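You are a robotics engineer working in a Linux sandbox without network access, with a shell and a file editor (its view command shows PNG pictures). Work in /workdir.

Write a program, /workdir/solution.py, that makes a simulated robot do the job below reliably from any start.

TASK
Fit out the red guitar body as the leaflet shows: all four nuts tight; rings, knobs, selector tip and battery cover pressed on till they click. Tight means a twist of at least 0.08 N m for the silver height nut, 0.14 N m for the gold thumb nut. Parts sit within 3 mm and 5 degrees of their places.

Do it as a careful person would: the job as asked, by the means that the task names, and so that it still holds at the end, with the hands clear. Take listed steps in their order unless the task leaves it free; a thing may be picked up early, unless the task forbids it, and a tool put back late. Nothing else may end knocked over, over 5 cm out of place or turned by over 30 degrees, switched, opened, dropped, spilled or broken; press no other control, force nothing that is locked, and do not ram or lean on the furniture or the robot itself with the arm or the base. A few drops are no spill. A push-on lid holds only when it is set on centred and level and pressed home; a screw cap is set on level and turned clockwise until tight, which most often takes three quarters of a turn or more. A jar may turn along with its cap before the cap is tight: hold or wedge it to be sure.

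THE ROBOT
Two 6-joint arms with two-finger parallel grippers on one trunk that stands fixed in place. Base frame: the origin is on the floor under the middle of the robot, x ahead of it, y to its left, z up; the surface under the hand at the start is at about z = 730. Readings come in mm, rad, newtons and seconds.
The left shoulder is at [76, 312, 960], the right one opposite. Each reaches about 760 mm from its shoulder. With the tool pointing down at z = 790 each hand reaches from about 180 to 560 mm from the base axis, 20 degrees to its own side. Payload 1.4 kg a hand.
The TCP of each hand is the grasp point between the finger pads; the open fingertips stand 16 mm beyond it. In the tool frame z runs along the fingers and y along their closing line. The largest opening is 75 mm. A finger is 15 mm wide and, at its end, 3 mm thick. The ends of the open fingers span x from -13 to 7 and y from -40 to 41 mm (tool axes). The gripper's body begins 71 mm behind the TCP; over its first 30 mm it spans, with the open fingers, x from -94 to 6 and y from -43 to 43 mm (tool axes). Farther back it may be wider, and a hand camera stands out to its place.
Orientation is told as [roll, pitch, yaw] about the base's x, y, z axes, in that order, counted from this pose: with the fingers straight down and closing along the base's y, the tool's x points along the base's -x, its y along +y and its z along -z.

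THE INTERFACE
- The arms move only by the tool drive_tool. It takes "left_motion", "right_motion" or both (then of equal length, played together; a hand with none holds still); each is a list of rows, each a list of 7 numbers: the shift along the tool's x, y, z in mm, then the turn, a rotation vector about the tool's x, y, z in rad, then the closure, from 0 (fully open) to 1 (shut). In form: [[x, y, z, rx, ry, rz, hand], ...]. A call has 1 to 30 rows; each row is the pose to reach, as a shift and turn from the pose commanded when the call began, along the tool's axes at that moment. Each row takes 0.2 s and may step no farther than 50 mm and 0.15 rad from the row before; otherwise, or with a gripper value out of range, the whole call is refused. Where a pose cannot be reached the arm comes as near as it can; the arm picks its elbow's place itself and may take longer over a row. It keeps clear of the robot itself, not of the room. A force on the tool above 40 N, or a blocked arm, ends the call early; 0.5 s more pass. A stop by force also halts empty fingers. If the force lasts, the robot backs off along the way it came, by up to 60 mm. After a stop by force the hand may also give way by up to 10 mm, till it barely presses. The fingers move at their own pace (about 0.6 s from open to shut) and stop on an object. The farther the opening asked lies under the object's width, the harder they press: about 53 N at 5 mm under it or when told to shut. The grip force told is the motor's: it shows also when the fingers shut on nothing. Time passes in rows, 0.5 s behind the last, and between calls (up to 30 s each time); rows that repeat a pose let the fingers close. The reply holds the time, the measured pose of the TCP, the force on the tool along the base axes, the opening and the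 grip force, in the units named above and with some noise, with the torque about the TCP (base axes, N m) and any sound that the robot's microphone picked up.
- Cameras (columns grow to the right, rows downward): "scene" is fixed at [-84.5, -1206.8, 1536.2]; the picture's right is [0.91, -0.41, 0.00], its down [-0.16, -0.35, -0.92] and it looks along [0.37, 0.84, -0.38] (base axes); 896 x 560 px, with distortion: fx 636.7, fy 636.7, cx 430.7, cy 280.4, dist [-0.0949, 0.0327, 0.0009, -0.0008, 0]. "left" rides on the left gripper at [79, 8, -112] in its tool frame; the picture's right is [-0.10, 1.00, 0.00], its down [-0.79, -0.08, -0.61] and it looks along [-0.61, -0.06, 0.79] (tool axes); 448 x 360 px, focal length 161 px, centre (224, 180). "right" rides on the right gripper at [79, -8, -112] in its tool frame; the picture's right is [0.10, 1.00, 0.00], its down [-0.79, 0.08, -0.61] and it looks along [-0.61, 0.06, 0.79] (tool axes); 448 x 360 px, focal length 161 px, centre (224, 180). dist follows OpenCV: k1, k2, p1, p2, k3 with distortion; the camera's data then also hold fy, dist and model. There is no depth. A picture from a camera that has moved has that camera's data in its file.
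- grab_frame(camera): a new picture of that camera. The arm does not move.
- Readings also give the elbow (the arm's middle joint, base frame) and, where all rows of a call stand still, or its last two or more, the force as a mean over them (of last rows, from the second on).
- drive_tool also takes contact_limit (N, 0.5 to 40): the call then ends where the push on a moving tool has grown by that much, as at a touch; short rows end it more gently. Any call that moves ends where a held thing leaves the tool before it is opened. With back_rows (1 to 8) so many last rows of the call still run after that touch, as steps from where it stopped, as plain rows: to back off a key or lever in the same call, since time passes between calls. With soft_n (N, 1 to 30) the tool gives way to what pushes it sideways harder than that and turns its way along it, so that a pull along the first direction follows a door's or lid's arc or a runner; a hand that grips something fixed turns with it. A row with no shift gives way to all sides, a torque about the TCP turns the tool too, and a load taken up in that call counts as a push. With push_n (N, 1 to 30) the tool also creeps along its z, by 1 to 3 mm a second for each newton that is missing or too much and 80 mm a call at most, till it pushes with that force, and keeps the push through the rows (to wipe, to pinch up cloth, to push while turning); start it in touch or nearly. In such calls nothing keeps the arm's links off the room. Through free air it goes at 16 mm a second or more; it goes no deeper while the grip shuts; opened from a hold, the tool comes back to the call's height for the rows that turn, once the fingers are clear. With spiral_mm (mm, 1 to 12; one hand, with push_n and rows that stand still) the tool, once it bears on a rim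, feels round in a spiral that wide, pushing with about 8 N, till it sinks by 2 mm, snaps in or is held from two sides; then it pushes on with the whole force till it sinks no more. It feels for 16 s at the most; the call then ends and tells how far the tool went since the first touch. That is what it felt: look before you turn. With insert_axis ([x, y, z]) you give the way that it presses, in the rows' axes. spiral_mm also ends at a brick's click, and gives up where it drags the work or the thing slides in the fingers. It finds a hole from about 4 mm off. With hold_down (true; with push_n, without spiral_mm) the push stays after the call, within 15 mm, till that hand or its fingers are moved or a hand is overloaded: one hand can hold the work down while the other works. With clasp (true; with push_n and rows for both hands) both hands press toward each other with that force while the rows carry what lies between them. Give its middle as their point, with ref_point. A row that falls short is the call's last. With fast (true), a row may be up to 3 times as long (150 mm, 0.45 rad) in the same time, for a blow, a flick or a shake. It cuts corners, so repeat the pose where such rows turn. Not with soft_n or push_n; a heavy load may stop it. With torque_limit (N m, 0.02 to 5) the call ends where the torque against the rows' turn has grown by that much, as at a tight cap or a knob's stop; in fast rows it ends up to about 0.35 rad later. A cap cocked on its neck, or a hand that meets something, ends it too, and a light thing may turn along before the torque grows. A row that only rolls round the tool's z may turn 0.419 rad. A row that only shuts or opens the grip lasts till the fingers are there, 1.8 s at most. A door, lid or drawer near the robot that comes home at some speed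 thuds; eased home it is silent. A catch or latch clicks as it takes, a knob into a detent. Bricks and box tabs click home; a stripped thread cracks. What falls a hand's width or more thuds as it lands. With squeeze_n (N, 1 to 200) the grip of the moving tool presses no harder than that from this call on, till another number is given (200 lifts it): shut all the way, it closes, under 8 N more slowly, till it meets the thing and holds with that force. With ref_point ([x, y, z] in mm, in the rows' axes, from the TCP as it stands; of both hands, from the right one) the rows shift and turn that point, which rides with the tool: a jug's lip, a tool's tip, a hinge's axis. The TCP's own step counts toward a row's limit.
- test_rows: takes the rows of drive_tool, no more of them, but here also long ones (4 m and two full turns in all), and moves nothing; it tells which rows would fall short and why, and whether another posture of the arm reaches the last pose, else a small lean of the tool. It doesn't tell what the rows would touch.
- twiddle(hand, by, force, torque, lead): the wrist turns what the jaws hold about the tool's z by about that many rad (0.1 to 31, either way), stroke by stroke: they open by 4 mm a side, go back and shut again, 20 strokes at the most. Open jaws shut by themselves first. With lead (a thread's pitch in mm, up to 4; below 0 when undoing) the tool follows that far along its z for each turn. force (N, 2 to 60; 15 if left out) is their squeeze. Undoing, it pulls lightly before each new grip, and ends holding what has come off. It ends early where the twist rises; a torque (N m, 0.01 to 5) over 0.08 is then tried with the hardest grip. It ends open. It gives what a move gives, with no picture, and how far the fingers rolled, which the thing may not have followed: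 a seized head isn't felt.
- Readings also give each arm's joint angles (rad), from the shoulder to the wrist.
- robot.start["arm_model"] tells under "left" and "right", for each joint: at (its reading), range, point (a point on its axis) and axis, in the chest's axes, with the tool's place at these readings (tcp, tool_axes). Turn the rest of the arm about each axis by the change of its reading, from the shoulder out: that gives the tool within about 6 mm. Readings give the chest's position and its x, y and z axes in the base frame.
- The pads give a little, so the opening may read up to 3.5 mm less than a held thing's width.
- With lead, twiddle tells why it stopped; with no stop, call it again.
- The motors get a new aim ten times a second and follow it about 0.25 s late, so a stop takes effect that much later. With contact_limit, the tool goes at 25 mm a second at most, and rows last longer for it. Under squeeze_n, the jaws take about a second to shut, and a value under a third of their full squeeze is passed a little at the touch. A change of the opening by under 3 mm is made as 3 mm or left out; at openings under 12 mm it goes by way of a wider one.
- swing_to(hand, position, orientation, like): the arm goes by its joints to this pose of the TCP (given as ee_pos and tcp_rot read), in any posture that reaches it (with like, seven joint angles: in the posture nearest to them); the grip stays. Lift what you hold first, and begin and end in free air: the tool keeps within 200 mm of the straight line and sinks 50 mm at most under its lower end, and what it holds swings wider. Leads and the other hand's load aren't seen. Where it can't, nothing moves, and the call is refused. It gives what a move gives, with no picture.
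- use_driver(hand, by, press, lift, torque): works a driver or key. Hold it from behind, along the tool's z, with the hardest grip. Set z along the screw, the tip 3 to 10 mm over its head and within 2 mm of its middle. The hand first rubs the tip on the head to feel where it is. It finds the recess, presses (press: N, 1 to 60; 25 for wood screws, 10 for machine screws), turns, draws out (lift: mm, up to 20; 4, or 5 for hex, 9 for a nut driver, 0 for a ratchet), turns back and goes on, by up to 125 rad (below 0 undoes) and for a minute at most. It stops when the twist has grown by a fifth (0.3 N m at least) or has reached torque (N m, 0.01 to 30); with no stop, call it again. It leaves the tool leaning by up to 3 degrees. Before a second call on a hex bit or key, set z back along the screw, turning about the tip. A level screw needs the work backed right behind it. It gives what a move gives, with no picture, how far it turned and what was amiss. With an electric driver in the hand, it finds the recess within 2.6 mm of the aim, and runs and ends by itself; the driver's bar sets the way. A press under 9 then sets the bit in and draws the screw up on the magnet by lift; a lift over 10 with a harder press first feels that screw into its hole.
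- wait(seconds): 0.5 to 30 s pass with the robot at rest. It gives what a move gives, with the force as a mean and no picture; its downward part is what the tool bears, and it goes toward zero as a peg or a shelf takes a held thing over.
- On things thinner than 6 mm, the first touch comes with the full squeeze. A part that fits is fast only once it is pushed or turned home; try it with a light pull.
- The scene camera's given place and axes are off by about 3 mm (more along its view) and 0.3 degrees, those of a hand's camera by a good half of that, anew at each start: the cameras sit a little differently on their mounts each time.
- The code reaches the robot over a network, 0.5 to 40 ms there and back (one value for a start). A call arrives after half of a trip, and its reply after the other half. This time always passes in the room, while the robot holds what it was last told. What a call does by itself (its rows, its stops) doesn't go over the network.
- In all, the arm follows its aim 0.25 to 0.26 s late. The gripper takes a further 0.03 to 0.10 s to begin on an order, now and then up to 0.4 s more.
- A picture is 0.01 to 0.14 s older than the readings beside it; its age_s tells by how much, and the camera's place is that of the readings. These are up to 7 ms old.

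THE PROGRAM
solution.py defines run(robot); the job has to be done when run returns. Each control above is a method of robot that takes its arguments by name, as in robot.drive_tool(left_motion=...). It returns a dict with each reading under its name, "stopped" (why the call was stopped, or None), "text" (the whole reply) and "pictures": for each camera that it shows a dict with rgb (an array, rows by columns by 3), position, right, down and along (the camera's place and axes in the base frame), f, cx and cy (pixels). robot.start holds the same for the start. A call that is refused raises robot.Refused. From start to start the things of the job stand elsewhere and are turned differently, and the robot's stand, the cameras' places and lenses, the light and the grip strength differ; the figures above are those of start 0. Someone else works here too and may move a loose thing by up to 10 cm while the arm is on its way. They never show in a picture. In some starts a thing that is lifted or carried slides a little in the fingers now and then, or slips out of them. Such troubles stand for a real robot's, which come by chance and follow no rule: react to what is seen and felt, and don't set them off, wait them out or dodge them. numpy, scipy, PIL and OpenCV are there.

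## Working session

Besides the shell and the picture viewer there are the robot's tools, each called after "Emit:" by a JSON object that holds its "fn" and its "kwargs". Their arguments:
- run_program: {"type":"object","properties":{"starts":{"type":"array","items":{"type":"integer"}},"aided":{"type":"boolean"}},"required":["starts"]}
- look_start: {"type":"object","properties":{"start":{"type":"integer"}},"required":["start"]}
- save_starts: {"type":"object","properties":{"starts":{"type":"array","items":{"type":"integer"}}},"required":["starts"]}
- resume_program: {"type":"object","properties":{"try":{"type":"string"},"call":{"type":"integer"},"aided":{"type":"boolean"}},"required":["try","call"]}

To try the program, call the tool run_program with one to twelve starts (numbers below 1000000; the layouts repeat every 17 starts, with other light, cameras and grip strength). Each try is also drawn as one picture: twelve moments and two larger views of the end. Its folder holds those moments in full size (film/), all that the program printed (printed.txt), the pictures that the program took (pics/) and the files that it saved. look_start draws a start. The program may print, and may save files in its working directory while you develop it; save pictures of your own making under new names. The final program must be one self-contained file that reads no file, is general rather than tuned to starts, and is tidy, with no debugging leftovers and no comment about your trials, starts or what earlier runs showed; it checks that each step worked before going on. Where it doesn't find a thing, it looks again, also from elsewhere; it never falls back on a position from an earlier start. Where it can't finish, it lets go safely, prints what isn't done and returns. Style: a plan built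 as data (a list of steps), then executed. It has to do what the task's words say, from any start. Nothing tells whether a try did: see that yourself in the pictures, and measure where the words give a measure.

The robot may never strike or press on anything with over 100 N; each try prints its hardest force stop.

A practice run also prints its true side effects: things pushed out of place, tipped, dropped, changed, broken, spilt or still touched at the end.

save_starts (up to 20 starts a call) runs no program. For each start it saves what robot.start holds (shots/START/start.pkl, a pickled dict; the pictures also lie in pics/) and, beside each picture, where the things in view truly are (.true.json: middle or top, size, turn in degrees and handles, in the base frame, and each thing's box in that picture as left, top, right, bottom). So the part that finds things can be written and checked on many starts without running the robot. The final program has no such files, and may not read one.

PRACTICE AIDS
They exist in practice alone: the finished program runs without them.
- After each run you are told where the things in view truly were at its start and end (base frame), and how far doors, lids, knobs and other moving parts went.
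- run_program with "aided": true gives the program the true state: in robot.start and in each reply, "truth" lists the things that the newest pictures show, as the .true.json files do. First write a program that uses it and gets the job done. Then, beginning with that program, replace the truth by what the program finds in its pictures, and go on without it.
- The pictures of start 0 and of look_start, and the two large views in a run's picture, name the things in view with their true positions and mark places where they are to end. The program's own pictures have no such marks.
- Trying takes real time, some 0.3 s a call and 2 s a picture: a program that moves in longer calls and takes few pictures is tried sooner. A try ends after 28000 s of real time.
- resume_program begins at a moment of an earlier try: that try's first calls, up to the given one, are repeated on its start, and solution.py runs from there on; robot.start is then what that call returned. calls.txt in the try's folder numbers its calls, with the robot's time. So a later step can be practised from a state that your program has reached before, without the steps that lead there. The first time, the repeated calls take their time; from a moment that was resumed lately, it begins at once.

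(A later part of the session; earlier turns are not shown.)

```bash
cd /workdir && cat dev/10_geom.py dev/40_arm.py dev/45_hand.py
```

```text
import base64
import contextlib
import functools
import io
import itertools
import re
import zlib
from dataclasses import dataclass, field
from types import SimpleNamespace

import cv2
import numpy as np
from scipy.spatial import ConvexHull
from scipy.spatial.transform import Rotation

# ---------------------------------------------------------------- geometry

X, Y, Z = np.eye(3)
DOWN = np.diag([-1.0, 1.0, -1.0])  # tool axes with the fingers straight down


def unit(v):
    return v / (np.linalg.norm(v, axis=-1, keepdims=True) + 1e-12)


def cross(a, b):
    i, j = [1, 2, 0], [2, 0, 1]
    return a[..., i] * b[..., j] - a[..., j] * b[..., i]


def rot(vector):
    return cv2.Rodrigues(np.array(vector, float))[0]


def rotvec(R):
    return cv2.Rodrigues(np.ascontiguousarray(R, float))[0].ravel()


def frame(p=(0, 0, 0), R=np.eye(3)):
    T = np.eye(4)
    T[:3, :3], T[:3, 3] = R, p
    return T


def inv(T):
    return frame(-T[:3, :3].T @ T[:3, 3], T[:3, :3].T)


def apply(T, points):
    return np.asarray(points, float) @ T[:3, :3].T + T[:3, 3]


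def nudge(T, twist):
    """T shifted by twist[:3] and turned about its own origin by twist[3:], in world axes."""
    return frame(T[:3, 3] + twist[:3], rot(twist[3:]) @ T[:3, :3])


def twist_to(T, goal):
    return np.r_[goal[:3, 3] - T[:3, 3], rotvec(goal[:3, :3] @ T[:3, :3].T)]


def apart(a, b, lever=50.0):
    """How far two poses differ, with turns counted at this lever."""
    return np.linalg.norm(twist_to(a, b) * np.repeat([1, lever], 3))


def levelled(T, height):
    """T without its tilt, at this height."""
    return frame([*T[:2, 3], height], rot(np.arctan2(T[1, 0], T[0, 0]) * Z))


def carry(origin, other):
    """The matrix that turns a twist about one origin into the same motion about another."""
    M = np.eye(6)
    M[:3, 3:] = cross(np.eye(3), other - origin).T
    return M


def raised(T, height):
    return frame(T[:3, 3] + height * Z, T[:3, :3])


def about(centre, turn):
    """A turn about the upright line through a point."""
    return frame(centre, rot(turn * Z)) @ frame(-centre)


def angle(a, b):
    return float(np.arccos(np.clip(unit(a) @ unit(b), -1, 1)))


def turn_onto(a, b):
    """The least rotation that takes direction a to direction b."""
    axis = cross(a, b)
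    if np.linalg.norm(axis) < 1e-9:
        axis = cross(a, X if abs(a[0]) < 0.9 else Y)
    return rot(unit(axis) * angle(a, b))


def spread(shift, turn):
    """A diagonal pose covariance from standard deviations in mm and rad."""
    return np.diag(np.r_[np.broadcast_to(shift, 3), np.broadcast_to(turn, 3)] ** 2.0)


def in_axes(R, cov):
    """A pose covariance that is given in a frame's own axes, in the world's."""
    M = np.kron(np.eye(2), R)
    return M @ cov @ M.T


def circle(r, x=0.0, y=0.0, n=24):
    t = np.arange(n) * 2 * np.pi / n
    return np.c_[x + r * np.cos(t), y + r * np.sin(t)]


def rectangle(length, width, x=0.0, y=0.0, corner=0.0):
    signs = np.array([[1, 1], [-1, 1], [-1, -1], [1, -1]])
    centres = signs * [length / 2 - corner, width / 2 - corner] + [x, y]
    if not corner:
        return centres
    t = np.arange(4)[:, None] * np.pi / 2 + np.linspace(0, np.pi / 2, 4)
    return (centres[:, None] + corner * np.stack([np.cos(t), np.sin(t)], -1)).reshape(-1, 2)


def at_height(outline, z):
    return np.c_[outline, np.full(len(outline), float(z))]


class Solid:
    """A convex body: its corners and its bounding planes."""

    def __init__(self, points):
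        self.hull = ConvexHull(points)
        self.corners = np.asarray(points, float)[self.hull.vertices]
        self.planes = np.unique(self.hull.equations.round(5), axis=0)
        self.middle = self.corners.mean(0)
        self.radius = np.linalg.norm(self.corners - self.middle, axis=1).max()

    def blocks(self, points, eye):
        """Which lines of sight from the eye to these points pass through the body."""
        a = points @ self.planes[:, :3].T + self.planes[:, 3]
        b = (self.planes[:, :3] @ eye + self.planes[:, 3]) - a
        t = -a / np.where(np.abs(b) < 1e-9, 1e-9, b)
        enter = np.where(b < 0, t, 0).max(1)
        leave = np.where(b >= 0, t, 1).min(1)
        return (leave - enter) * np.linalg.norm(eye - points, axis=1) > 0.5

    def gap(self, points):
        """A lower bound of each point's distance from the body; negative inside."""
        return (points @ self.planes[:, :3].T + self.planes[:, 3]).max(-1)


class Shape:
    """Convex solids, and samples along the edges that a picture of them may show.

    A sample is a row: point, direction, the normals of the two faces, whether it shows
    only as an outline, weight, and whether it is a pocket's rim (dark inside).
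    """

    def __init__(self, step=2.5):
        self.step, self.solids, self.edges = step, [], np.zeros((0, 15))

    def line(self, a, b, n1, n2, smooth=False, weight=1.0, rim=False):
        length = np.linalg.norm(b - a)
        n = max(1, round(length / self.step))
        points = a + (b - a) * ((np.arange(n) + 0.5) / n)[:, None]
        rest = np.r_[unit(b - a), n1, n2, smooth, weight * length / n / self.step, rim]
        self.edges = np.vstack([self.edges, np.c_[points, np.tile(rest, (n, 1))]])
        return self

    def solid(self, *layers, weight=1.0):
        """Add the convex hull of (outline, height) layers."""
        body = Solid(np.vstack([at_height(*layer) for layer in layers]))
        self.solids.append(body)
        hull = body.hull
        for i, j in np.ndindex(hull.neighbors.shape):
            k = hull.neighbors[i, j]
            n1, n2 = hull.equations[i, :3], hull.equations[k, :3]
            if weight and k > i and n1 @ n2 < 0.9999:
                a, b = hull.points[np.delete(hull.simplices[i], j)]
                self.line(a, b, n1, n2, n1 @ n2 > 0.6, weight)
        return self

    def prism(self, outline, low, high, weight=1.0):
        return self.solid((outline, low), (outline, high), weight=weight)

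    def lathe(self, *profile, x=0.0, y=0.0, weight=1.0):
        """Add a turned body from (radius, height) pairs."""
        n = 24 if max(r for r, _ in profile) > 4 else 12
        return self.solid(*[(circle(r, x, y, n), z) for r, z in profile], weight=weight)

    def mark(self, outline, z, side=1, weight=1.0, rim=False):
        """Add a closed line on a face that looks up (side 1) or down (side -1)."""
        points = at_height(outline, z)
        for a, b in zip(points, np.roll(points, -1, 0)):
            self.line(a, b, side * Z, side * Z, False, weight, rim)
        return self

    def rounded(self, inset):
        """Draw the edges in a little, as they show on a body whose edges are rounded."""
        n1, n2 = self.edges[:, 6:9], self.edges[:, 9:12]
        alike = (n1 * n2).sum(1, keepdims=True)
        self.edges[:, :3] -= inset * (n1 + n2) / (1 + alike) * (alike < 0.9999)
        return self

    def corners(self):
        return np.vstack([body.corners for body in self.solids])

    def skin(self, n):
        """About n even samples of the surface: points, and normals as long as the area that each stands for."""
        faces = np.vstack([body.hull.points[body.hull.simplices] for body in self.solids])
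        normals = np.vstack([body.hull.equations[:, :3] for body in self.solids])
        area = np.cumsum(np.linalg.norm(cross(faces[:, 1] - faces[:, 0], faces[:, 2] - faces[:, 0]), axis=1)) / 2
        k = np.arange(n)[:, None] + 0.5
        i = np.searchsorted(area, k[:, 0] / n * area[-1])
        u, v = np.sqrt(k * 0.7549 % 1), k * 0.5698 % 1
        points = (1 - u) * faces[i, 0] + u * (1 - v) * faces[i, 1] + u * v * faces[i, 2]
        outside = self.gap(points + 0.3 * normals[i]) > 0
        return points[outside], normals[i][outside] * area[-1] / n

    def blocks(self, points, eye):
        hidden = np.zeros(len(points), bool)
        for body in self.solids:
            near = np.linalg.norm(cross(unit(points - eye), body.middle - eye), axis=1) < body.radius
            hidden[near] |= body.blocks(points[near], eye)
        return hidden

    def gap(self, points):
        return np.min([body.gap(points) for body in self.solids], 0)

    def seen_from(self, eye):
        """The edge samples that an eye at this place in the shape's own frame can see."""
        e = self.edges
        sight = unit(eye - e[:, :3])
        f1, f2 = (sight * e[:, 6:9]).sum(1), (sight * e[:, 9:12]).sum(1)
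        e = e[np.where(e[:, 12] > 0, f1 * f2 < 0, np.maximum(f1, f2) > 0.12)]
        return e[~self.blocks(e[:, :3] + 0.5 * (e[:, 6:9] + e[:, 9:12]), eye)]

    def outline_only(self):
        shape = Shape()
        shape.edges = self.edges
        return shape


# ---------------------------------------------------------------- the arms

JOINTS = [0, 1, 3, 4, 5, 6]  # the readings of the six real joints
STIFFNESS = np.array([80, 80, 80, 10, 10, 10.0])  # N m per rad
FRICTION = np.array([0.51, 0.97, 0.23, 0.12, 0.13, 0.13])  # N m in each joint without a load
LOAD_FRICTION = np.array([0, 0.133, 0.197, 0.06, 0.21, 0])  # and the share of its load that adds to it
DROOP = np.array([0, 0.028, 0.07, 0, 0, 0])  # the share of its load that a motor does not make up for
FLEX = np.array([0, 0.06, 0.043, 0.083, 0.083, 0])  # how far a link bends for each rad that its joint trails
HAND_BALLS = np.array([[87, 0, -116, 34], [-40, 0, -62, 86], [-15, 0, -7, 52], [-53, 0, -163, 44.0]])  # middle, radius
TRUNK_CORNER = (154.0, 846.0)  # x and z of the edge of the block that the arms stand on


def read_pose(reply, side):
    roll, pitch, yaw = reply[side + "_tcp_rot"]
    return frame(reply[side + "_ee_pos"], rot(yaw * Z) @ rot(pitch * Y) @ rot(roll * X) @ DOWN)


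class Chain:
    """The kinematics of one arm: a turning shoulder, three joints in one plane, and a wrist."""

    def __init__(self, start, side):
        model = start["arm_model"][side]
        self.low, self.high = np.array(model["range"])[JOINTS].T
        self.points = np.array(model["point"])[JOINTS] + start["chest position"]
        self.axes = unit(np.array(model["axis"])[JOINTS])
        self.tool = frame(np.add(model["tcp"], start["chest position"]), np.array(model["tool_axes"]).T)
        self.tool, axes, self.points = self.links(-np.array(model["at"])[JOINTS])
        self.axes, self.tool[:3, :3] = axes.round(), self.tool[:3, :3].round()
        self.mirror, self.shoulder = -self.axes[0, 2], self.points[0]
        self.points[:, 1] = self.shoulder[1]
        self.points[4] = self.points[5] = self.points[3] + Z * (self.points[4, 2] - self.points[3, 2])
        self.wrist = apply(inv(self.tool), self.points[4]) * [1, 0, 1]
        self.tool[:3, 3] = self.points[4] - self.tool[:3, :3] @ self.wrist

    def links(self, q):
        """The tool's pose, and each joint's axis and place."""
        R, t, axes, points = np.eye(3), np.zeros(3), [], []
        for axis, point, turn in zip(self.axes, self.points, q):
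            axes.append(R @ axis)
            points.append(R @ point + t)
            R = R @ rot(axis * turn)
            t = points[-1] - R @ point
        return frame(t, R) @ self.tool, np.array(axes), np.array(points)

    def forward(self, q):
        return self.links(q)[0]

    def jacobian(self, q, origin=None):
        T, axes, points = self.links(q)
        return np.vstack([cross(axes, (T[:3, 3] if origin is None else origin) - points).T, axes.T])

    def inverse(self, T):
        """The joint angles for one pose or many; NaN where it is too far or too near."""
        offset, upper, fore, hand = np.diff(self.points[:5], axis=0)
        wrist = T[..., :3, :3] @ self.wrist + T[..., :3, 3] - self.shoulder
        azimuth = np.arctan2(wrist[..., 1], wrist[..., 0])
        c, s = np.cos(azimuth)[..., None], np.sin(azimuth)[..., None]
        out, side, up = c * T[..., 0, :3] + s * T[..., 1, :3], c * T[..., 1, :3] - s * T[..., 0, :3], T[..., 2, :3]
        pitch = np.arctan2(out[..., 2], up[..., 2]) % (2 * np.pi)
        swing = np.arccos(np.clip(-self.mirror * side[..., 2], -1, 1))
        u = np.cos(pitch)[..., None] * out - np.sin(pitch)[..., None] * up
        roll = self.mirror * np.arctan2(u[..., 1], u[..., 0])
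        r = np.hypot(wrist[..., 0], wrist[..., 1]) - offset[0] - hand[2] * np.sin(pitch)
        z = wrist[..., 2] - offset[2] - hand[2] * np.cos(pitch)
        a, b = np.linalg.norm(upper), np.linalg.norm(fore)
        cosine = (r * r + z * z - a * a - b * b) / (2 * a * b)
        bend = np.arccos(np.where(np.abs(cosine) <= 1, cosine, np.nan))
        lift = np.arctan2(r, z) - np.arctan2(b * np.sin(bend), a + b * np.cos(bend))
        elbow = bend - np.arctan2(fore[0], fore[2])
        return np.stack([-self.mirror * azimuth, lift, elbow, pitch - lift - elbow, swing, roll], -1)

    def room(self, q):
        """How far (rad) these angles stay from the joints' limits and from a straight elbow."""
        low = np.maximum(self.low, [-1.3, -9, 0.55, -9, 0.5, -9])
        high = np.minimum(self.high, [1.3, 9, 9, 9, 2.6, 9])
        return np.nan_to_num(np.minimum(q - low, high - q), nan=-1).min(-1)

    def clear(self, T):
        """How far the hand at each pose stays from the trunk, and its camera from the shoulder."""
        balls = HAND_BALLS[:, :3] @ np.swapaxes(T[..., :3, :3], -1, -2) + T[..., None, :3, 3]
        trunk = np.linalg.norm(np.maximum(balls[..., ::2] - TRUNK_CORNER, 0), axis=-1) - HAND_BALLS[:, 3]
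        return np.minimum(trunk.min(-1), np.linalg.norm(balls[..., 0, :2] - self.shoulder[:2], axis=-1) - 95)

    def friction(self, q):
        """How far each joint trails its command while it moves."""
        return (FRICTION + LOAD_FRICTION * np.abs(self.gravity(q))) / STIFFNESS

    def gravity(self, q):
        """Roughly the weight's torque (N m) about each joint."""
        T, axes, points = self.links(q)
        masses = [(1.3, points[2], 2), (1.0, points[3], 3), (0.9, apply(T, [-44, 0, -125]), 6)]
        return sum(-0.00981 * m * cross(axes, p - points)[:, 2] * (np.arange(6) < n) for m, p, n in masses)


def camera_pose(picture):
    axes = np.c_[picture["right"], picture["down"], picture["along"]]
    return frame(picture["position"], rot(rotvec(axes)))


class Geometry:
    """Where a hand and its camera truly are over the guitar body, given what the motors read.

    The unknowns are the pose of the robot's base, each joint's offset and sag, the first
    joint's play and the tool's seat. They are learnt from sightings of the body and the board.
    """

    SPREAD = np.r_[0.01, [0.03] * 2, [0.05] * 3, 0.002, 0.002, 0.008, 0.01, 0.1, [0.3] * 3, [0.002] * 3]
    USUAL = np.r_[np.zeros(6), 0.001, 0, 0.01, 0.02, -0.5, np.zeros(6)]
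    BASE_SPREAD = np.array([30, 30, 3, 0.01, 0.01, 0.1])

    def __init__(self, start, side):
        self.chain = Chain(start, side)
        self.mount = inv(read_pose(start, side)) @ camera_pose(start["pictures"][side])
        self.mount[:3, 3] = 79, 7.7 * self.chain.mirror, -112.4
        self.reset(frame([0, 0, BODY_Z]))
< truncated lines 360-409 >
...t was taken to be from this camera pose."""
        noise = self.slope(q, lag, np.zeros(3))[1] + play
        weight = result.information @ np.linalg.inv(np.eye(6) + noise @ result.information)
        self.sightings.append((q, lag, inv(camera) @ result.pose, weight))
        self.lessons += 1
        for _ in range(2):
            body, errors, A = self.prior
            b = A @ np.r_[twist_to(self.body, body), errors - self.errors]
            for q, lag, seen, weight in self.sightings:
                miss = twist_to(np.eye(4), self.tool(q, lag) @ self.mount @ seen)
                J = self.slope(q, lag, np.zeros(3))[0]
                weight = weight / max(1, miss @ weight @ miss / 12) ** 0.5
                A, b = A + J.T @ weight @ J, b - J.T @ weight @ miss
            self.cov = np.linalg.inv(A)
            step = self.cov @ b
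            self.body, self.errors = nudge(self.body, step[:6]), self.errors + step[6:]

    def fit_mount(self, pictures, width):
        """Find the camera's place on the hand from the outline of the open fingers."""
        pieces = [(shape.outline_only(), T) for shape, T in hand_pieces(width)[:2]]
        views = [View(picture, self.mount) for picture in pictures]
        result = fit(views, pieces, np.eye(4), spread(1.7, 0.002), (7, 5, 3, 2))
        if result.score > 0.5:
            self.mount = inv(result.pose) @ self.mount


# ---------------------------------------------------------------- driving a hand

SAFE_Z = 56.0  # over the body's top face, nothing of the job stands this high
PARKED = np.array([-0.75, 0.05, 1.75, 1.35, 1.57, 0.0])
SHAKE = np.array([1, 1, -1, 1, 1, 1])  # the joints swing so that they move the tool little
MILD = np.repeat([1.15, -1.05, 0.92, -0.8], 2)  # a shake's rows, in shares of the joints' friction
THOROUGH = np.repeat([1.35, -1.24, 1.13, -1.02, 0.91, -0.8], 2)
HAND_CORNERS = np.array([[x, y, z] for x, z in ((7, 16), (-6, 16), (-94, -71), (100, -100)) for y in (-40, 40)], float)


class Trouble(Exception):
    """A step did not go as it should."""


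class Hand:
    """One arm with its gripper and camera. Poses are the true ones, in the guitar body's frame."""

    def __init__(self, robot, side):
        self.robot, self.side = robot, side
        self.geometry = Geometry(robot.start, side)
        self.chain = self.geometry.chain
        self.opening, self.load = FULL_OPENING, None
        self.hold = self.grasp = None  # the load's pose in the tool's frame: as last seen, and as it was taken
        self.clicks, self.ground = 0, None
        self.bias = np.eye(4)  # what the last picture added to the pose that the geometry gives
        self.take(robot.start)
        self.aim, self.trim, self.backlash = self.q, np.zeros(6), 0.0

    def take(self, reply):
        self.reply = reply
        self.q = self.chain.inverse(read_pose(reply, self.side))
        self.width = reply[self.side + "_width"]
        self.listen(reply)

    def listen(self, reply):
        self.clicks += bool(re.search("heard:.*(snap|click)", reply.get("text", "")))
        note(tag="text", text=extra(reply.get("text", "")))

    @property
    def lag(self):
        """How far each joint trails its command; for the first, to which side its play is taken up."""
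        return np.r_[self.backlash, (self.aim - self.q)[1:]]

    @property
    def lead(self):
        """What has to be added to the joints' commands so that they rest where they should."""
        return self.trim - DROOP * self.chain.gravity(self.q) / STIFFNESS

    @property
    def pose(self):
        return self.bias @ self.geometry.tool(self.q, self.lag)

    @property
    def shoulder(self):
        return apply(inv(self.geometry.body), self.chain.shoulder)

    def joints(self, goal):
        """The joint angles for a pose; at the end of the arm's reach the tool leans a little to get there."""
        axis = unit(cross(goal[:3, 3] - self.shoulder, Z))
        for lean in np.arange(0, 0.3, 0.005):
            q = self.geometry.joints(inv(self.bias) @ nudge(goal, np.r_[0, 0, 0, lean * axis]))
            if q[2] > 0.49 and self.chain.room(q) > -0.1:
                return np.clip(q, self.chain.low + 0.035, self.chain.high - 0.035)
        raise Trouble("a pose was out of reach")

    def play(self, path, **options):
        """Run through these joint angles, one a row. False if the robot stopped on the way."""
        closure = 1 - self.opening / FULL_OPENING
        for i in range(0, len(path), 24):
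            back = inv(self.chain.forward(self.aim))
            steps = [back @ self.chain.forward(q) for q in path[i:i + 24]]
            rows = [[*T[:3, 3].tolist(), *rotvec(T[:3, :3]).tolist(), closure] for T in steps]
            self.take(self.robot.drive_tool(**{self.side + "_motion": rows}, **options))
            self.aim = path[i + len(rows) - 1]
            self.backlash = np.interp(self.aim[0] - self.q[0], [-0.005, -0.003, 0.003, 0.005], [-0.006, 0, 0, 0.006])
            if self.reply["stopped"] or "out of reach" in self.reply["text"]:
                self.relax()
                return False
        return True

    def relax(self):
        """Command the pose that the hand is in, so that it presses on nothing."""
        self.aim, side = self.q, self.side
        with contextlib.suppress(self.robot.Refused):
            self.take(self.robot.swing_to(hand=side, position=self.reply[side + "_ee_pos"],
                                          orientation=self.reply[side + "_tcp_rot"],
                                          like=self.reply[side + "_joint angles"]))

    def grip(self, opening, **options):
        self.opening = float(np.clip(opening, 0, FULL_OPENING))
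        return self.play([self.aim], **options)

    def paced(self, path, step=40.0, turn=0.11):
        """Rows along a path of joint angles from the present aim, with a gentle start and end."""
        path = np.array([self.aim, *path])
        poses = [self.chain.forward(q) for q in path]
        moves = np.array([twist_to(a, b) for a, b in zip(poses, poses[1:])])
        cost = np.maximum(np.linalg.norm(moves[:, :3], axis=1) / step, np.linalg.norm(moves[:, 3:], axis=1) / turn)
        done = np.r_[0, np.cumsum(cost + 1e-6)]
        n = int(np.ceil(done[-1])) + 1
        share = np.cumsum(np.minimum(np.minimum(np.arange(n) + 0.5, n - 0.5 - np.arange(n)), 1))
        return list(np.array([np.interp(share / share[-1] * done[-1], done, column) for column in path.T]).T)

    def line(self, start, goal, n=6):
        twist = twist_to(start, goal)
        return [self.joints(nudge(start, twist * t)) for t in np.linspace(0, 1, n + 1)[1:]]

    def lowest(self, T):
        points = HAND_CORNERS if self.load is None else np.vstack([HAND_CORNERS, apply(self.hold, self.load.kind.corners)])
        return apply(T, points)[:, 2].min()

    def headroom(self, T, floor=SAFE_Z):
        """How far the hand at this pose stays over a floor and over the things that stand fixed on the bench."""
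        above = self.ground.clearance(self.geometry, T[None], self.opening)[1, 0] if self.ground else np.inf
        return min(self.lowest(T) - floor, above)

    def travel(self, goal, rest=2):
        """Go through free air, high over the work; the goal is a pose or joint angles."""
        far = goal.ndim == 1 or np.linalg.norm(twist_to(self.pose, goal) * [1, 1, 0, 60, 60, 60]) > 30
        if far:
            self.bias = np.eye(4)
        end, path = goal if goal.ndim == 1 else self.joints(goal), []
        for q in np.linspace(self.aim, end, 13 * far):
            T = self.geometry.tool(q)
            with contextlib.suppress(Trouble):
                path.append(q if self.headroom(T) > 0 else self.joints(raised(T, -self.headroom(T))))
        if not self.play(self.paced(path + [end]) + [end] * rest):
            raise Trouble("the arm was stopped on its way")
        if far and rest:
            self.relax()

    def rise(self, height):
        self.glide(raised(self.pose, height), shake=(), step=8)

    def glide(self, goal, force=None, shake=MILD, step=5.0):
        """Go straight to a pose, leading each joint by its friction, and shake the joints to rest on it; gives the miss."""
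        start = self.pose
        way = twist_to(start, goal)
        n = int(max(np.linalg.norm(way[:3]) / step, np.linalg.norm(way[3:]) / 0.06)) + 1
        line = np.array([self.q, *self.line(start, goal, n)])
        friction = self.chain.friction(line[-1])
        path = list(line[1:] + friction * np.clip(np.diff(line, axis=0) * n / 0.002, -1, 1))
        path += [line[-1] + share * SHAKE * friction for share in (*shake, 0)] if len(shake) else path[-1:] * 2
        if not self.play(self.in_rows(np.array(path) + self.lead + (0 if force is None else self.strain(force)))):
            raise Trouble("the hand was stopped")
        return twist_to(goal, self.pose)

    def settle(self, goal, within=0.8):
        """Come to rest on a pose in free air, learning what the joints fall short by."""
        for _ in range(4):
            miss = self.glide(goal, shake=THOROUGH, step=10)
            limit = 0.7 * self.chain.friction(self.q)
            self.trim = np.clip(self.trim + 0.5 * (self.joints(goal) - self.q), -limit, limit)
            if np.linalg.norm(miss[:3] * [1, 1, 0.5]) < within:
                break

    def come_down(self, goal, height, within):
        """Settle over a pose and go down to it, anew if the hand misses it; gives the miss."""
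        for _ in range(3):
            self.settle(raised(goal, height), within)
            miss = self.glide(goal)[:3]
            if np.linalg.norm(miss) > within + 0.5:
                miss = self.glide(goal, shake=1.15 * MILD)[:3]
            if np.linalg.norm(miss) < within + 1.5:
                break
        return miss

    def rates(self):
        """How the TCP moves with each joint."""
        return self.geometry.body[:3, :3].T @ self.chain.jacobian(self.q)[:3]

    def dip(self, depth):
        """Go down (or up) a little by the shoulder alone, which alone keeps its line in spite of the friction."""
        turn, aim = -depth / self.rates()[2, 1], self.aim.copy()
        aim[1] = (self.q + self.lead + np.sign(turn) * self.chain.friction(self.q))[1]
        if not self.play([aim + share * turn * np.eye(6)[1] for share in np.linspace(0, 1, int(abs(depth) / 2.5) + 2)]):
            raise Trouble("the hand was stopped")

    def over(self, goal, height):
        """The pose from which a dip by this height ends on the goal."""
        way = self.rates()[:, 1]
        return frame(goal[:3, 3] + way * height / way[2], goal[:3, :3])

    def circle(self, start, centre, turn, force=0.0):
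        """Turn the tool about the upright line through the centre; gives the twist that it is left with."""
        n = int(abs(turn) / 0.11) + 1
        line = np.array([self.joints(about(centre, t) @ start) for t in np.linspace(0, turn, n + 1)])
        friction = np.array([self.chain.friction(q) for q in line])
        path = line + friction * np.clip(np.gradient(line, axis=0) * n / abs(turn) / 0.04, -1, 1) + self.lead
        if force:
            path += [self.strain(-force * Z, apply(inv(start), centre), q) for q in line]
        if not self.play(self.in_rows([*path, path[-1]])):
            raise Trouble("the hand was stopped in a turn")
        lever = self.geometry.body[:3, :3] @ (self.pose[:3, 3] - centre) / 1000
        return np.add(self.reply[self.side + "_wrist_torque"], cross(lever, np.array(self.reply[self.side + "_ft_force"])))[2]

    def wiggle(self, force=2.0, size=3.0, rows=12):
        """Push down with the shoulder and the elbow, and stir the wrist so that the load slides into a hole."""
        strain, friction = self.strain(-force * Z), self.chain.friction(self.q)
        aim = self.q + self.lead + strain + friction * np.sign(strain) * [0, 1, 0, 0, 0, 0]
        turns = np.arange(rows) * np.pi / 2.5
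        stir = size * np.sin(np.linspace(0.5, np.pi, rows))[:, None] ** 0.5 * 0.8 * friction
        stir *= np.c_[np.zeros((rows, 3)), np.cos(turns), np.sin(turns), 0.7 * np.cos(1.6 * turns)]
        self.play(self.in_rows(aim + stir))

    def strain(self, force, point=None, q=None):
        """How far each joint's command has to lead so that a point of the tool pushes with this force."""
        q = self.q if q is None else q
        point = point if point is not None else np.zeros(3) if self.load is None else self.hold[:3, 3]
        jacobian = self.chain.jacobian(q, apply(self.chain.forward(q), point))[:3]
        return jacobian.T @ (self.geometry.body[:3, :3] @ force) / (1000 * STIFFNESS)

    def press(self, force, point=None):
        """Push straight down with a force that grows and fades; gives the force that was read."""
        rest, strain = self.q + self.lead, self.strain(-force * Z, point)
        if not self.play(self.in_rows([rest + strain * s for s in (*np.linspace(0, 1, 7)[1:], 1, 1)])):
            return np.inf
        felt = np.linalg.norm(self.reply[self.side + "_ft_force"])
        say(f"    press {force} {reading(self)}")
        self.play(self.in_rows([rest + strain * s for s in (0.7, 0.35, 0, 0)]))
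        return felt

    def in_rows(self, path):
        """The path, with steps that are too long for a row cut up."""
        rows, last = [], self.aim
        for q in path:
            move = twist_to(self.chain.forward(last), self.chain.forward(q))
            n = int(max(np.linalg.norm(move[:3]) / 42, np.linalg.norm(move[3:]) / 0.13)) + 1
            rows += list(np.linspace(last, q, n + 1)[1:])
            last = q
        return rows

    def look(self):
        reply = self.robot.grab_frame(camera=self.side)
        picture = reply["pictures"][self.side]
        self.listen(reply)
        self.bias = np.eye(4)
        T = self.pose
        pieces = hand_pieces(self.width) + ([(self.load.kind.shape, self.hold)] if self.load else [])
        view = View(picture, T @ self.geometry.mount, [(shape, T @ local) for shape, local in pieces])
        view.tool = T
        return view

    def gaze(self, target, distance, tilt, turn=0.0, lean=0.0):
        """The tool pose from which the camera sees the target clear of the fingers."""
        out = target - self.shoulder
        R = rot(np.arctan2(out[1], out[0]) * Z) @ rot(lean * X) @ rot(-tilt * Y) @ rot(turn * Z) @ DOWN
        return frame(target - R @ (self.geometry.mount[:3, 3] + distance * unit(np.array([-0.17, 0, 1]))), R)

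    def reachable_gaze(self, target, distance, tilt=0.0, turn=0.0, lean=0.0, floor=SAFE_Z):
        """The gaze nearest to the one asked that the arm can take, or None."""
        for more in (0, 0.15, -0.15, 0.3, -0.3, 0.45, 0.6, 0.75, 0.9):
            for farther in (0, 25, 50, 80):
                T = self.gaze(target, distance + farther, tilt + more, turn, lean)
                if self.chain.room(self.geometry.rough_joints(T)) > 0.08 and self.headroom(T, floor) > 0:
                    return T
        return None
```

```bash
cd /workdir && sed -n 105,165p dev/40_arm.py; cat dev/50_body.py dev/80_job.py
```

```text
    joint's play and the tool's seat. They are learnt from sightings of the body and the board.
    """

    SPREAD = np.r_[0.01, [0.03] * 2, [0.05] * 3, 0.002, 0.002, 0.008, 0.01, 0.1, [0.3] * 3, [0.002] * 3]
    USUAL = np.r_[np.zeros(6), 0.001, 0, 0.01, 0.02, -0.5, np.zeros(6)]
    BASE_SPREAD = np.array([30, 30, 3, 0.01, 0.01, 0.1])

    def __init__(self, start, side):
        self.chain = Chain(start, side)
        self.mount = inv(read_pose(start, side)) @ camera_pose(start["pictures"][side])
        self.mount[:3, 3] = 79, 7.7 * self.chain.mirror, -112.4
        self.reset(frame([0, 0, BODY_Z]))

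    def reset(self, body):
        """Start anew from a rough pose of the body in the base frame."""
        self.body, self.errors, self.lessons = body, self.USUAL, 0
        self.cov = np.diag(np.r_[self.BASE_SPREAD, self.SPREAD] ** 2)
        self.loosen(0)

    def loosen(self, shift):
        """Sum up the sightings so far, and allow that the board has been pushed about so far since."""
        self.cov[:6, :6] += spread([shift, shift, 0], [0, 0, shift / 400])
        self.prior, self.sightings = (self.body, self.errors, np.linalg.inv(self.cov)), []

    def basis(self, q, lag):
        return np.c_[np.eye(6), np.diag(self.chain.gravity(q))[:, 1:5], np.eye(6)[:, 0] * lag]

    def true_joints(self, q, lag):
        return q - FLEX * lag + self.basis(q, lag) @ self.errors[:11]

    def seat(self):
        return frame(self.errors[11:14], rot(self.errors[14:]))

    def tool(self, q, lag=0.0):
        return inv(self.body) @ self.chain.forward(self.true_joints(q, lag)) @ self.seat()

    def rough_joints(self, goals):
        """About the readings for each of these tool poses; NaN where the arm can't take it."""
        T = self.body @ goals
        return np.where(self.chain.clear(T)[..., None] > 8, self.chain.inverse(T) - self.errors[:6], np.nan)

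    def joints(self, goal):
        """The readings at which the tool is truly at the goal."""
        q = self.chain.inverse(self.body @ goal @ inv(self.seat()))
        return q - self.basis(q - self.errors[:6], 0.0) @ self.errors[:11] if np.isfinite(q).all() else q

    def slope(self, q, lag, origin):
        """How the unknowns shift and turn a frame at this origin that rides with the hand."""
        basis, T = self.basis(q, lag), self.tool(q, lag)
        back = np.kron(np.eye(2), self.body[:3, :3].T)
        joints = back @ self.chain.jacobian(self.true_joints(q, lag), apply(self.body, origin))
        seat = carry(T[:3, 3], origin) @ np.kron(np.eye(2), T[:3, :3])
        wobble = joints * [8e-4, 8e-4, 8e-4, 2e-3, 2e-3, 2e-3]
        return np.c_[-carry(np.zeros(3), origin) @ back, joints @ basis, seat], wobble @ wobble.T + spread(0.2, 5e-4)

    def doubt(self, q, lag, origin=np.zeros(3)):
        """The covariance of where the hand's camera sees a frame at the origin."""
        J, noise = self.slope(q, lag, origin)
        return J @ self.cov @ J.T + noise

    def learn(self, q, lag, camera, result, play):


# ---------------------------------------------------------------- finding the guitar body


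def spot_body(view):
    """The pose of the red body's outline in a picture, in the frame of the camera's pose."""
    cell, half = 4.0, 52
    rgb = view.pixels
    red = np.where((rgb[..., 0] > 1.7 * rgb[..., 1:].max(2)) & (rgb[..., 0] > 45), 1, -1).astype(np.float32)
    xs, ys = np.meshgrid(np.arange(50, 1000, cell), np.arange(-550, 550, cell))
    ground = np.stack([xs, ys, np.full_like(xs, BODY_Z)], -1)
    plan = sample(red, view.project(ground)[0]) * view.shows(ground.reshape(-1, 3)).reshape(xs.shape)
    best = (0, None)
    for yaw in np.arange(72) * np.pi / 36:
        outline = (OUTLINE @ rot(yaw * Z)[:2, :2].T / cell + half).round().astype(np.int32)
        stencil = cv2.polylines(np.zeros((2 * half + 1,) * 2, np.float32), [outline], True, -1, 9)
        match = cv2.matchTemplate(plan.astype(np.float32), cv2.fillPoly(stencil, [outline], 1), cv2.TM_CCORR)
        _, score, _, (i, j) = cv2.minMaxLoc(match)
        if score / np.abs(stencil).sum() > best[0]:
            best = (score / np.abs(stencil).sum(), frame(ground[j + half, i + half], rot(yaw * Z)))
    return best[1] if best[0] > 0.3 else None


def learn_from(hand, view, marks, screens=FIXTURES, expected=np.eye(4), play=0.0):
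    """Fit marks to a picture, let the arm learn from it, and put the view and the hand into the marks' frame.

    Gives the marks' pose, or None if they were not made out; they are then taken to be as expected.
    """
    geometry, found = hand.geometry, None

    def fitted(stride, reaches):
        cov = geometry.doubt(hand.q, hand.lag) + play + spread([stride, stride, 0], [0, 0, stride / 300])
        shifts = itertools.product({-stride, 0, stride}, repeat=3)
        starts = [frame([x, y, 0], rot(turn / 170 * Z)) @ expected for x, y, turn in shifts]
        return max((fit([view], marks, T, cov, reaches, expected, screens) for T in starts), key=lambda r: r.score * r.amount)

    result = fitted(0 if geometry.lessons else 12, (8, 6, 4, 3, 2) if geometry.lessons < 6 else (5, 3, 2))
    if geometry.lessons and result.score < 0.5 and result.amount > 60:
        wider = fitted(5, (5, 3, 2))
        say(f"    wider {result.score:.2f} {wider.score:.2f} {wider.pose[:3, 3]}")
        if wider.score > result.score + 0.25:
            result = wider
            geometry.loosen(4)
    note(tag="marks", score=result.score, amount=result.amount, pose=result.pose, play=np.ndim(play))
    if result.score > 0.5 and result.amount > (20 if geometry.lessons else 90):
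        geometry.learn(hand.q, hand.lag, view.pose, result, 6 * play)
        change = hand.pose @ inv(view.tool)
        view.move(change)
        cov = geometry.doubt(hand.q, hand.lag) + play
        found = fit([view], marks, change @ result.pose, cov, (3, 2), expected, screens).pose
    hand.bias = inv(expected if found is None else found)
    view.move(hand.bias)
    return found


def find_body(hand, marks):
    """Look for the body from one place after another, until its pockets are made out."""
    geometry = hand.geometry
    for x, y, distance in ((510, 0, 330), (510, 0, 260), (500, 150, 330), (500, -150, 330), (400, 0, 380), (620, 0, 380)):
        geometry.reset(frame([0, 0, BODY_Z]))
        goal = hand.reachable_gaze(np.array([x, y, 0.0]), distance, 0.3)
        if goal is None:
            continue
        hand.travel(goal, 4)
        view = hand.look()
        view.move(geometry.body)
        body = spot_body(view)
        if body is not None:
            geometry.reset(body)
            hand.travel(hand.reachable_gaze(np.array([-20.0, 0, 0]), 240, 0.3), 4)
            if learn_from(hand, hand.look(), marks) is not None:
                return
    raise Trouble("the guitar body was not found")


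# ---------------------------------------------------------------- the job


@dataclass(eq=False)
class Step:
    """One part of the leaflet, and how it goes on."""
    number: int  # of the leaflet's picture
    kind: Kind
    seat: tuple  # the part's middle when it is home
    entry: float  # how far over its seat, or its first thread, it meets the rim
    drop: float = 0.0  # how far over its seat it may be let go
    thread: float = 0.0  # how far it is screwed down
    twist: float = 0.0  # and with how many N m at least
    clicks: bool = False
    on: Kind = None  # the fitted part that it goes onto and is lined up with
    covers: str = None  # the pocket that it hides

    def goal(self, base=None):
        """Where the part goes in; on a base, it follows that one's play."""
        pose = frame(np.add(self.seat, self.thread * Z))
        return pose if base is None else base.pose @ inv(base.seat) @ pose


PLAN = [
    Step(2, HEIGHT_NUT, (BRIDGE_X, BRIDGE_Y, 6), 14.5, drop=2, thread=5, twist=0.08),
    Step(2, HEIGHT_NUT, (BRIDGE_X, -BRIDGE_Y, 6), 14.5, drop=2, thread=5, twist=0.08),
    Step(2, TAILPIECE, (TAIL_X, 0, 9), 22.5, drop=6),
    Step(3, BRIDGE, (BRIDGE_X, 0, 15), 11.5, drop=4),
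    Step(3, THUMB_NUT, (TAIL_X, TAIL_Y, 22), 3.2, thread=6, twist=0.14),
    Step(3, THUMB_NUT, (TAIL_X, -TAIL_Y, 22), 3.2, thread=6, twist=0.14),
    Step(4, SILVER_PICKUP, (PICKUP_X[0], 0, -1), 14, drop=6, covers="silver pickup"),
    Step(4, BLACK_PICKUP, (PICKUP_X[1], 0, -1), 14, drop=6, covers="black pickup"),
    Step(5, RING, (PICKUP_X[0], 0, 4), 11.6, clicks=True, on=SILVER_PICKUP),
    Step(5, RING, (PICKUP_X[1], 0, 4), 11.6, clicks=True, on=BLACK_PICKUP),
    Step(6, BATTERY, (*BATTERY_AT, -14), 22.5, drop=16),
    Step(6, SELECTOR, (*SELECTOR_AT, 5), 16, drop=5, covers="selector"),
    Step(6, PLATE, (*PLATE_AT, 2), 14.5, drop=5, covers="plate"),
    Step(7, COVER, (*BATTERY_AT, 5), 4, clicks=True, covers="battery"),
    Step(7, TIP, (*SELECTOR_AT, 23.5), 11.5, clicks=True, on=SELECTOR),
    Step(7, KNOB, (PLATE_AT[0] + SHAFT_X, PLATE_AT[1], 15), 12, clicks=True, on=PLATE),
    Step(7, KNOB, (PLATE_AT[0] - SHAFT_X, PLATE_AT[1], 15), 12, clicks=True, on=PLATE),
]
TRIES = 5


def do_step(bench, step):
    """Carry one step out, with new tries after troubles."""
    part = None
    for tries_left in reversed(range(TRIES)):
        try:
            if part not in bench.parts:
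                part = bench.place(step)
            bench.make_sure(part, step)
            if step.thread:
                bench.tighten(part, step)
            bench.loosen(0.7)
            return
        except Trouble as trouble:
            say(f"  TROUBLE {trouble} | {last_stop()}")
            with contextlib.suppress(Trouble):
                bench.recover()
            if not tries_left:
                raise Trouble(f"at step {step.number} of the leaflet, {trouble}") from trouble


def run(robot):
    bench, left = Bench(robot), list(PLAN)
    try:
        bench.start_up()
        say(known_parts(bench))
        while left:
            do_step(bench, left[0])
            del left[0]
    except Trouble as trouble:
        print(f"Stopped: {trouble}.")
    for hand in sorted(bench.hands, key=lambda hand: hand is not bench.busy):
        with contextlib.suppress(Trouble):
            hand.travel(PARKED)
    print("Not done: " + ", ".join(step.kind.name for step in left) if left else "The guitar is fitted out.")
```

```bash
cd /workdir && sed -n 1,290p dev/70_act.py
```

```text
# ---------------------------------------------------------------- handling the parts

HOVER = 42.0  # how far over a grasp the hand takes its last look
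NUT_TURNS = 6  # from the first thread to the stop
FREE_TWIST = 0.16  # the most (N m) that the joints' friction adds to the twist that is read
SIDE_VIEWS = ((-30, 0, 230, 0.3, 0.9, 0), (-60, 0, 210, 0.1, 1.5, 0.3), (0, -30, 210, 0.6, 0.4, -0.3),
              (-40, 0, 200, 0, -0.5, 0.3), (-30, 0, 220, 0.4, -1.4, -0.1), (-60, -20, 190, 0.7, -0.3, 0.1))
SURVEY = ((0, -190), (220, -140), (430, -140), (430, 90), (240, 90), (60, 140))  # mirrored for the left hand


class Bench:
    """The two hands, what is known of the parts, and the skills to handle them."""

    def __init__(self, robot):
        self.hands = [Hand(robot, side) for side in ("left", "right")]
        self.parts, self.busy, self.chart, self.bare = [], None, None, Ground([])
        self.body_marks = {name: (shape, np.eye(4)) for name, shape in {**POCKETS, "posts": POSTS}.items()}
        self.fixed_marks = [(BOARD_EDGE, np.eye(4)), *self.body_marks.values()]
        self.shift = np.eye(4)  # how far the body has moved between its pegs
        self.trying, self.failed = None, []  # tool poses
        self.doubts = []  # the kinds and places that a close look did not bear out

    @property
    def clicks(self):
        return sum(hand.clicks for hand in self.hands)

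    def ground(self, part):
        """Everything but this part and what else it may have been taken for."""
        return Ground([other for other in self.parts if other is not part and (
            other.fitted or np.linalg.norm(other.place - part.place) > 0.6 * (other.kind.girth + part.kind.girth))], self.failed)

    def loosen(self, shift):
        for hand in self.hands:
            hand.geometry.loosen(shift)

    def use(self, hand):
        """Get the other hand out of the way."""
        if self.busy not in (None, hand):
            self.busy.travel(PARKED, 0)
        self.busy = hand

    # Looking

    def screens(self):
        return FIXTURES + [(part.kind.shape, part.pose) for part in self.parts if part.fitted]

    def look(self, hand):
        """A picture that puts the hand into the frame of the board."""
        view = hand.look()
        learn_from(hand, view, self.fixed_marks, self.screens())
        return view

    def look_at_body(self, hand):
        """A picture that puts the hand into the frame of the body."""
        view = hand.look()
        found = learn_from(hand, view, list(self.body_marks.values()), self.screens(), self.shift, BODY_PLAY)
        if found is not None:
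            self.shift = levelled(found, 0)
        return view

    def watch(self, hand):
        """Look, and bring the list of the loose parts in line with what is seen."""
        view = self.look(hand)
        self.chart.add(view, self.screens())
        earlier, self.parts = self.parts, [part for part in self.parts if part.fitted]
        for kind in KINDS:
            taken = [part.place for part in self.parts if part.kind is kind]
            for spot in self.chart.spots(kind, taken, kind.count - len(taken)):
                same = [part for part in earlier if part.kind is kind and part not in self.parts
                        and np.linalg.norm((part.place - spot)[:2]) < 14 + 0.3 * kind.radius]
                part = same[0] if same else Part(kind, resting(kind, np.eye(3), spot))
                distance = np.linalg.norm(view.eye - spot)
                if distance < min(0.75 * part.seen_at, 330) and view.shows(spot[None] + 7 * Z, 12)[0]:
                    part.pose, part.seen_at = locate(kind, [view], self.bare, spot, False)[1], distance
                self.parts.append(part)
        return view

    def face(self, hand, target, distance, *angles, floor=SAFE_Z):
        """Turn a hand's camera on a spot; False if the arm can't."""
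        goal = hand.reachable_gaze(np.array(target, float), distance, *angles, floor=floor)
        if goal is not None:
            self.use(hand)
            hand.opening = FULL_OPENING
            hand.travel(goal, 4)
        return goal is not None

    def watch_spot(self, hand, *how, **options):
        return self.watch(hand) if self.face(hand, *how, **options) else None

    def survey(self, hand, turn=0.0):
        for x, y in SURVEY:
            self.watch_spot(hand, (-hand.chain.mirror * x, y, BOARD_Z - BODY_Z), 240, 0.1, turn)

    def start_up(self):
        """Let each arm learn where it truly is over the body, and find the parts."""
        for hand in sorted(self.hands, key=lambda hand: hand.q[0]):
            hand.travel(PARKED, 0)
        for hand in self.hands:
            self.use(hand)
            hand.relax()
            hand.geometry.fit_mount([hand.robot.start["pictures"][hand.side]], FULL_OPENING)
            find_body(hand, self.fixed_marks)
            hand.ground, self.chart = self.bare, self.chart or Chart(self.bare, hand.geometry.body)
            for x, y, *how in SIDE_VIEWS:
                self.watch_spot(hand, (x, y, 0), *how)
            self.survey(hand)
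        del self.fixed_marks[1:]
        self.loosen(0)

    def nearest_hand(self, place):
        return min(self.hands, key=lambda hand: np.linalg.norm(place - hand.shoulder) - 60 * (hand is self.busy))

    def find(self, kind, near=None):
        """A loose part of this kind; if none is known, the bench is searched again from other sides."""
        def doubts(part):
            return sum(other is kind and np.linalg.norm(place - part.place) < 30 for other, place in self.doubts)

        for turn in (0.9, -0.9, 0.0, None):
            loose = [part for part in self.parts if part.kind is kind and not part.fitted and doubts(part) < 4]
            if loose:
                return min(loose, key=lambda part: doubts(part) + (0 if near is None else min(np.linalg.norm(part.place - near) / 60, 1.5)))
            if turn is not None:
                say(f"  searching for the {kind.name}")
                self.chart.weight *= 0.1
                self.doubts = []
                for hand in sorted(self.hands, key=lambda hand: hand is not self.busy):
                    self.watch_spot(hand, (-40, 0, 0), 220, 0.1, turn)
                    self.survey(hand, turn)
        raise Trouble(f"no {kind.name} was found")

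    def examine(self, part, views, ground):
        """Find a loose part's pose in these views; False unless they all show it there."""
        kind = part.kind
        pose = locate(kind, views, ground, part.place)[1]
        likeness = np.array([Likeness(kind, [view], pose[:3, 3]).of(pose) for view in views])
        edges = np.array([fit([view], kind.shape, pose, spread(0.5, 0.01), (2,)).score for view in views])
        shown = ((likeness > max(0.15, 0.3 * likeness.max())) | (edges > 0.5)).all()
        shown &= (likeness + 2 * np.maximum(edges - 0.6, 0)).max() > 0.15
        part.pose, part.seen_at = (pose, 0) if shown else (part.pose, 200)
        say(f"  seen {likeness.round(2).tolist()} {edges.round(2).tolist()} {pose[:3, 3]} T{np.degrees(angle(pose[:3, 2], Z)):.0f} {against_truth(self.busy, Part(kind, pose))}")
        return shown

    # Taking and setting down

    def sight(self, step, goal, near, move_cost):
        """Look at a loose part from aside and from over it; gives the part and the move that takes it."""
        kind, hand, blocked = step.kind, None, 0
        for turn in (0.8, -0.8, 0.0) * 3:
            part = self.find(kind, near)
            if hand is None or np.linalg.norm(part.place - near) > 60:
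                hand = self.nearest_hand(part.place)
            near, move = part.place, None
            views = [self.watch_spot(hand, near, 175, 0.0, turn, floor=near[2] + 45)]
            if views[0] is None:
                self.chart.forget(kind, near, kind.radius + 20)
                self.parts.remove(part)
            for _ in range(4):
                ground, planned = self.ground(part), part.pose
                if part not in self.parts:
                    break
                if not self.examine(part, views[-3:], ground):
                    if len(views) == 1 or not self.examine(part, views[-1:], ground):
                        self.doubts.append((kind, near))
                        break
                    del views[:-1]
                pose = kind.nearest(part.pose, planned)
                if move and apart(pose, planned, 25) < 2.5:
                    part.pose, move.tool = pose, pose @ inv(planned) @ move.tool
                    return part, move
                earlier, move = move, plan_move(self.hands, ground, part, step, goal, hand, move_cost)
                if move is None:
                    blocked += 1
                    if blocked % 2 == 0:
                        near = self.slide(part)
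                    break
                if move.hand is not hand:
                    hand = move.hand
                    break
                if earlier and apart(earlier.tool, move.tool) < 20:
                    return part, move
                hand.opening, self.trying = ground.opening(hand.geometry, move.tool, move.width), move.tool
                hand.travel(raised(move.tool, HOVER), 3)
                views.append(self.watch(hand))
        raise Trouble(f"no way was found to take the {kind.name}")

    def touch(self, hand, tool, look):
        """Set shut fingers on a thing."""
        self.use(hand)
        hand.opening, self.trying = 0.0, tool
        hand.travel(raised(tool, HOVER), 3)
        look(hand)
        hand.settle(raised(tool, 12), 1.5)
        hand.glide(tool)

    def slide(self, part):
        """Draw a part that can't be taken where it lies over the bench; gives where it should be then."""
        ground = self.ground(part)
        shift = plan_slide(self.hands, ground, part)
        if shift is None:
            raise Trouble(f"there is no room to take the {part.kind.name}")
        _, hand, tool = plan_touch(self.hands, ground, top_of(part), shift)
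        say(f"  slide by {shift} {hand.side} tilt {np.degrees(angle(tool[:3, 2], -Z)):.0f}")
        self.touch(hand, tool, self.look)
        for share in np.linspace(0, 1, int(np.linalg.norm(shift) / 40) + 2):
            miss = hand.glide(frame(share * shift) @ tool, 4 * (0.5 * unit(share * shift) - Z), shake=())
            say(f"    miss {miss[:3]} {reading(hand)}")
        hand.rise(HOVER)
        self.chart.forget(part.kind, part.place, part.kind.radius + 25)
        self.parts.remove(part)
        self.watch_spot(hand, part.place + shift, 230)
        return part.place + shift

    def pick(self, part, move):
        hand, self.trying = move.hand, move.tool
        hand.opening = self.ground(part).opening(hand.geometry, move.tool, move.width)
        miss = hand.come_down(move.tool, 20, 1.5)
        say(f"  {hand.side} tilt {np.degrees(angle(move.tool[:3, 2], -Z)):.0f} final {move.final} opening {hand.opening:.0f} miss {miss[:3]}")
        if np.linalg.norm(miss) > 4:
            raise Trouble(f"the fingers did not get round the {part.kind.name}")
        hand.grip(0, squeeze_n=200)
        say(f"  width {hand.width} of {move.width}")
        if not -3.6 < hand.width - move.width < 2.5 or hand.width < 1:
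            raise Trouble(f"the {part.kind.name} did not lie between the fingers as planned")
        hand.load, hand.hold = part, inv(move.tool) @ part.pose
        hand.hold[::2, 3] = (inv(hand.pose) @ part.pose)[::2, 3]
        hand.grasp = hand.hold
        self.chart.forget(part.kind, part.place, part.kind.radius + 25)
        hand.rise(35)
        self.trying = None
        self.refit_load(hand, self.look(hand))

    def refit_load(self, hand, view):
        """Bring the hold up to date with a picture; gives how far the load has moved in the fingers."""
        part, start, R = hand.load, view.tool @ hand.hold, view.tool[:3, :3]
        sight = unit(start[:3, 3] - view.eye)
        cov = in_axes(R, spread([1.2, 0.5, 1.2], [0.01, 0.02, 0.015]))
        cov[:3, :3] -= 0.9 * np.outer(cov[:3, :3] @ sight, cov[:3, :3] @ sight) / (sight @ cov[:3, :3] @ sight)
        result = fit([view], part.kind.shape, start, cov, (4, 3, 2), view.tool @ hand.grasp)
        likeness, steps = Likeness(part.kind, [view], start[:3, 3]), RANDOM.normal(size=(300, 2))
        slid = evolve(likeness, Rotation.from_rotvec(steps[:, :1] * 0.15 * R[:, 1]).as_matrix() @ start[:3, :3],
                      start[:3, 3] + steps[:, 1:] * 4 * Z, 1.5 * Z, 0.06 * R[:, 1], (1.2, 1.2, 0.5, 0.5, 0.5), along=True)
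        other = fit([view], part.kind.shape, slid, cov, (2, 2))
        gain = likeness.of(other.pose) - likeness.of(result.pose)
        if gain > 0.15 and other.score > result.score + 0.08:
            result, hand.grasp = other, inv(view.tool) @ other.pose
        moved = apart(start, result.pose, part.kind.radius)
        note(tag="load", twist=twist_to(hand.hold, inv(view.tool) @ result.pose), score=result.score, pose=result.pose, view=view.pose, kind=part.kind.name)
        if result.score > 0.3:
            hand.hold = inv(view.tool) @ result.pose
        part.pose = view.tool @ hand.hold
        say(f"    load {result.score:.2f} value {likeness.of(result.pose):.2f} gain {gain:.2f} moved {moved:.1f} {against_truth(hand, part)}")
        return moved

    def put(self, hand, target):
        """Set the load down on the bench, aslant if it has to be and will fall upright."""
        part = hand.load
        kind, ground = part.kind, self.ground(part)
        spot = np.r_[target[:2, 3], ground.height(target[:2, 3])]
        slants = np.linspace(-1, 1, 17) * kind.topple * (target[2, 2] > 0.9)
        turns = [target @ alike @ frame(R=rot(slant * hand.hold[1, :3])) for slant in slants for alike in kind.alike]
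        tools = np.array([resting(kind, T[:3, :3], spot) for T in turns]) @ inv(hand.hold)
        cost, lift = pose_costs(hand, ground, tools, hand.width, 4, spare=0.02)
        cost += 5 * np.abs(slants).repeat(len(kind.alike))
        if not np.isfinite(cost.min()):
            raise Trouble(f"the {kind.name} can't be set down in this hold")
        tool = raised(tools[cost.argmin()], lift[cost.argmin()])
        self.trying = tool
        hand.travel(raised(tool, 28), 1)
        hand.settle(raised(tool, 14), 2.5)
        miss = hand.glide(tool)
        say(f"  put at {spot} tilt {np.degrees(angle(tool[:3, 2], -Z)):.0f} slant {np.degrees(slants[cost.argmin() // len(kind.alike)]):.0f} lift {lift[cost.argmin()]:.1f} miss {miss[:3]}")
        if miss[2] > 6:
            hand.rise(HOVER)
            raise Trouble(f"something was in the way of setting the {kind.name} down")
        part.pose, part.seen_at, self.trying = resting(kind, target[:3, :3], spot), np.inf, None
        self.let_go(hand)
        self.chart.expect(part)
        hand.rise(HOVER)
        self.watch(hand)
        return spot

    def let_go(self, hand):
        part, hand.load = hand.load, None
        for opening in (hand.width + 5, self.ground(part).opening(hand.geometry, hand.pose, hand.width + 1)):
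            hand.grip(opening)

    def fetch(self, step, goal):
        """Take a part in a hold in which it can be fitted, setting it down between holds if need be; gives the hand."""
```

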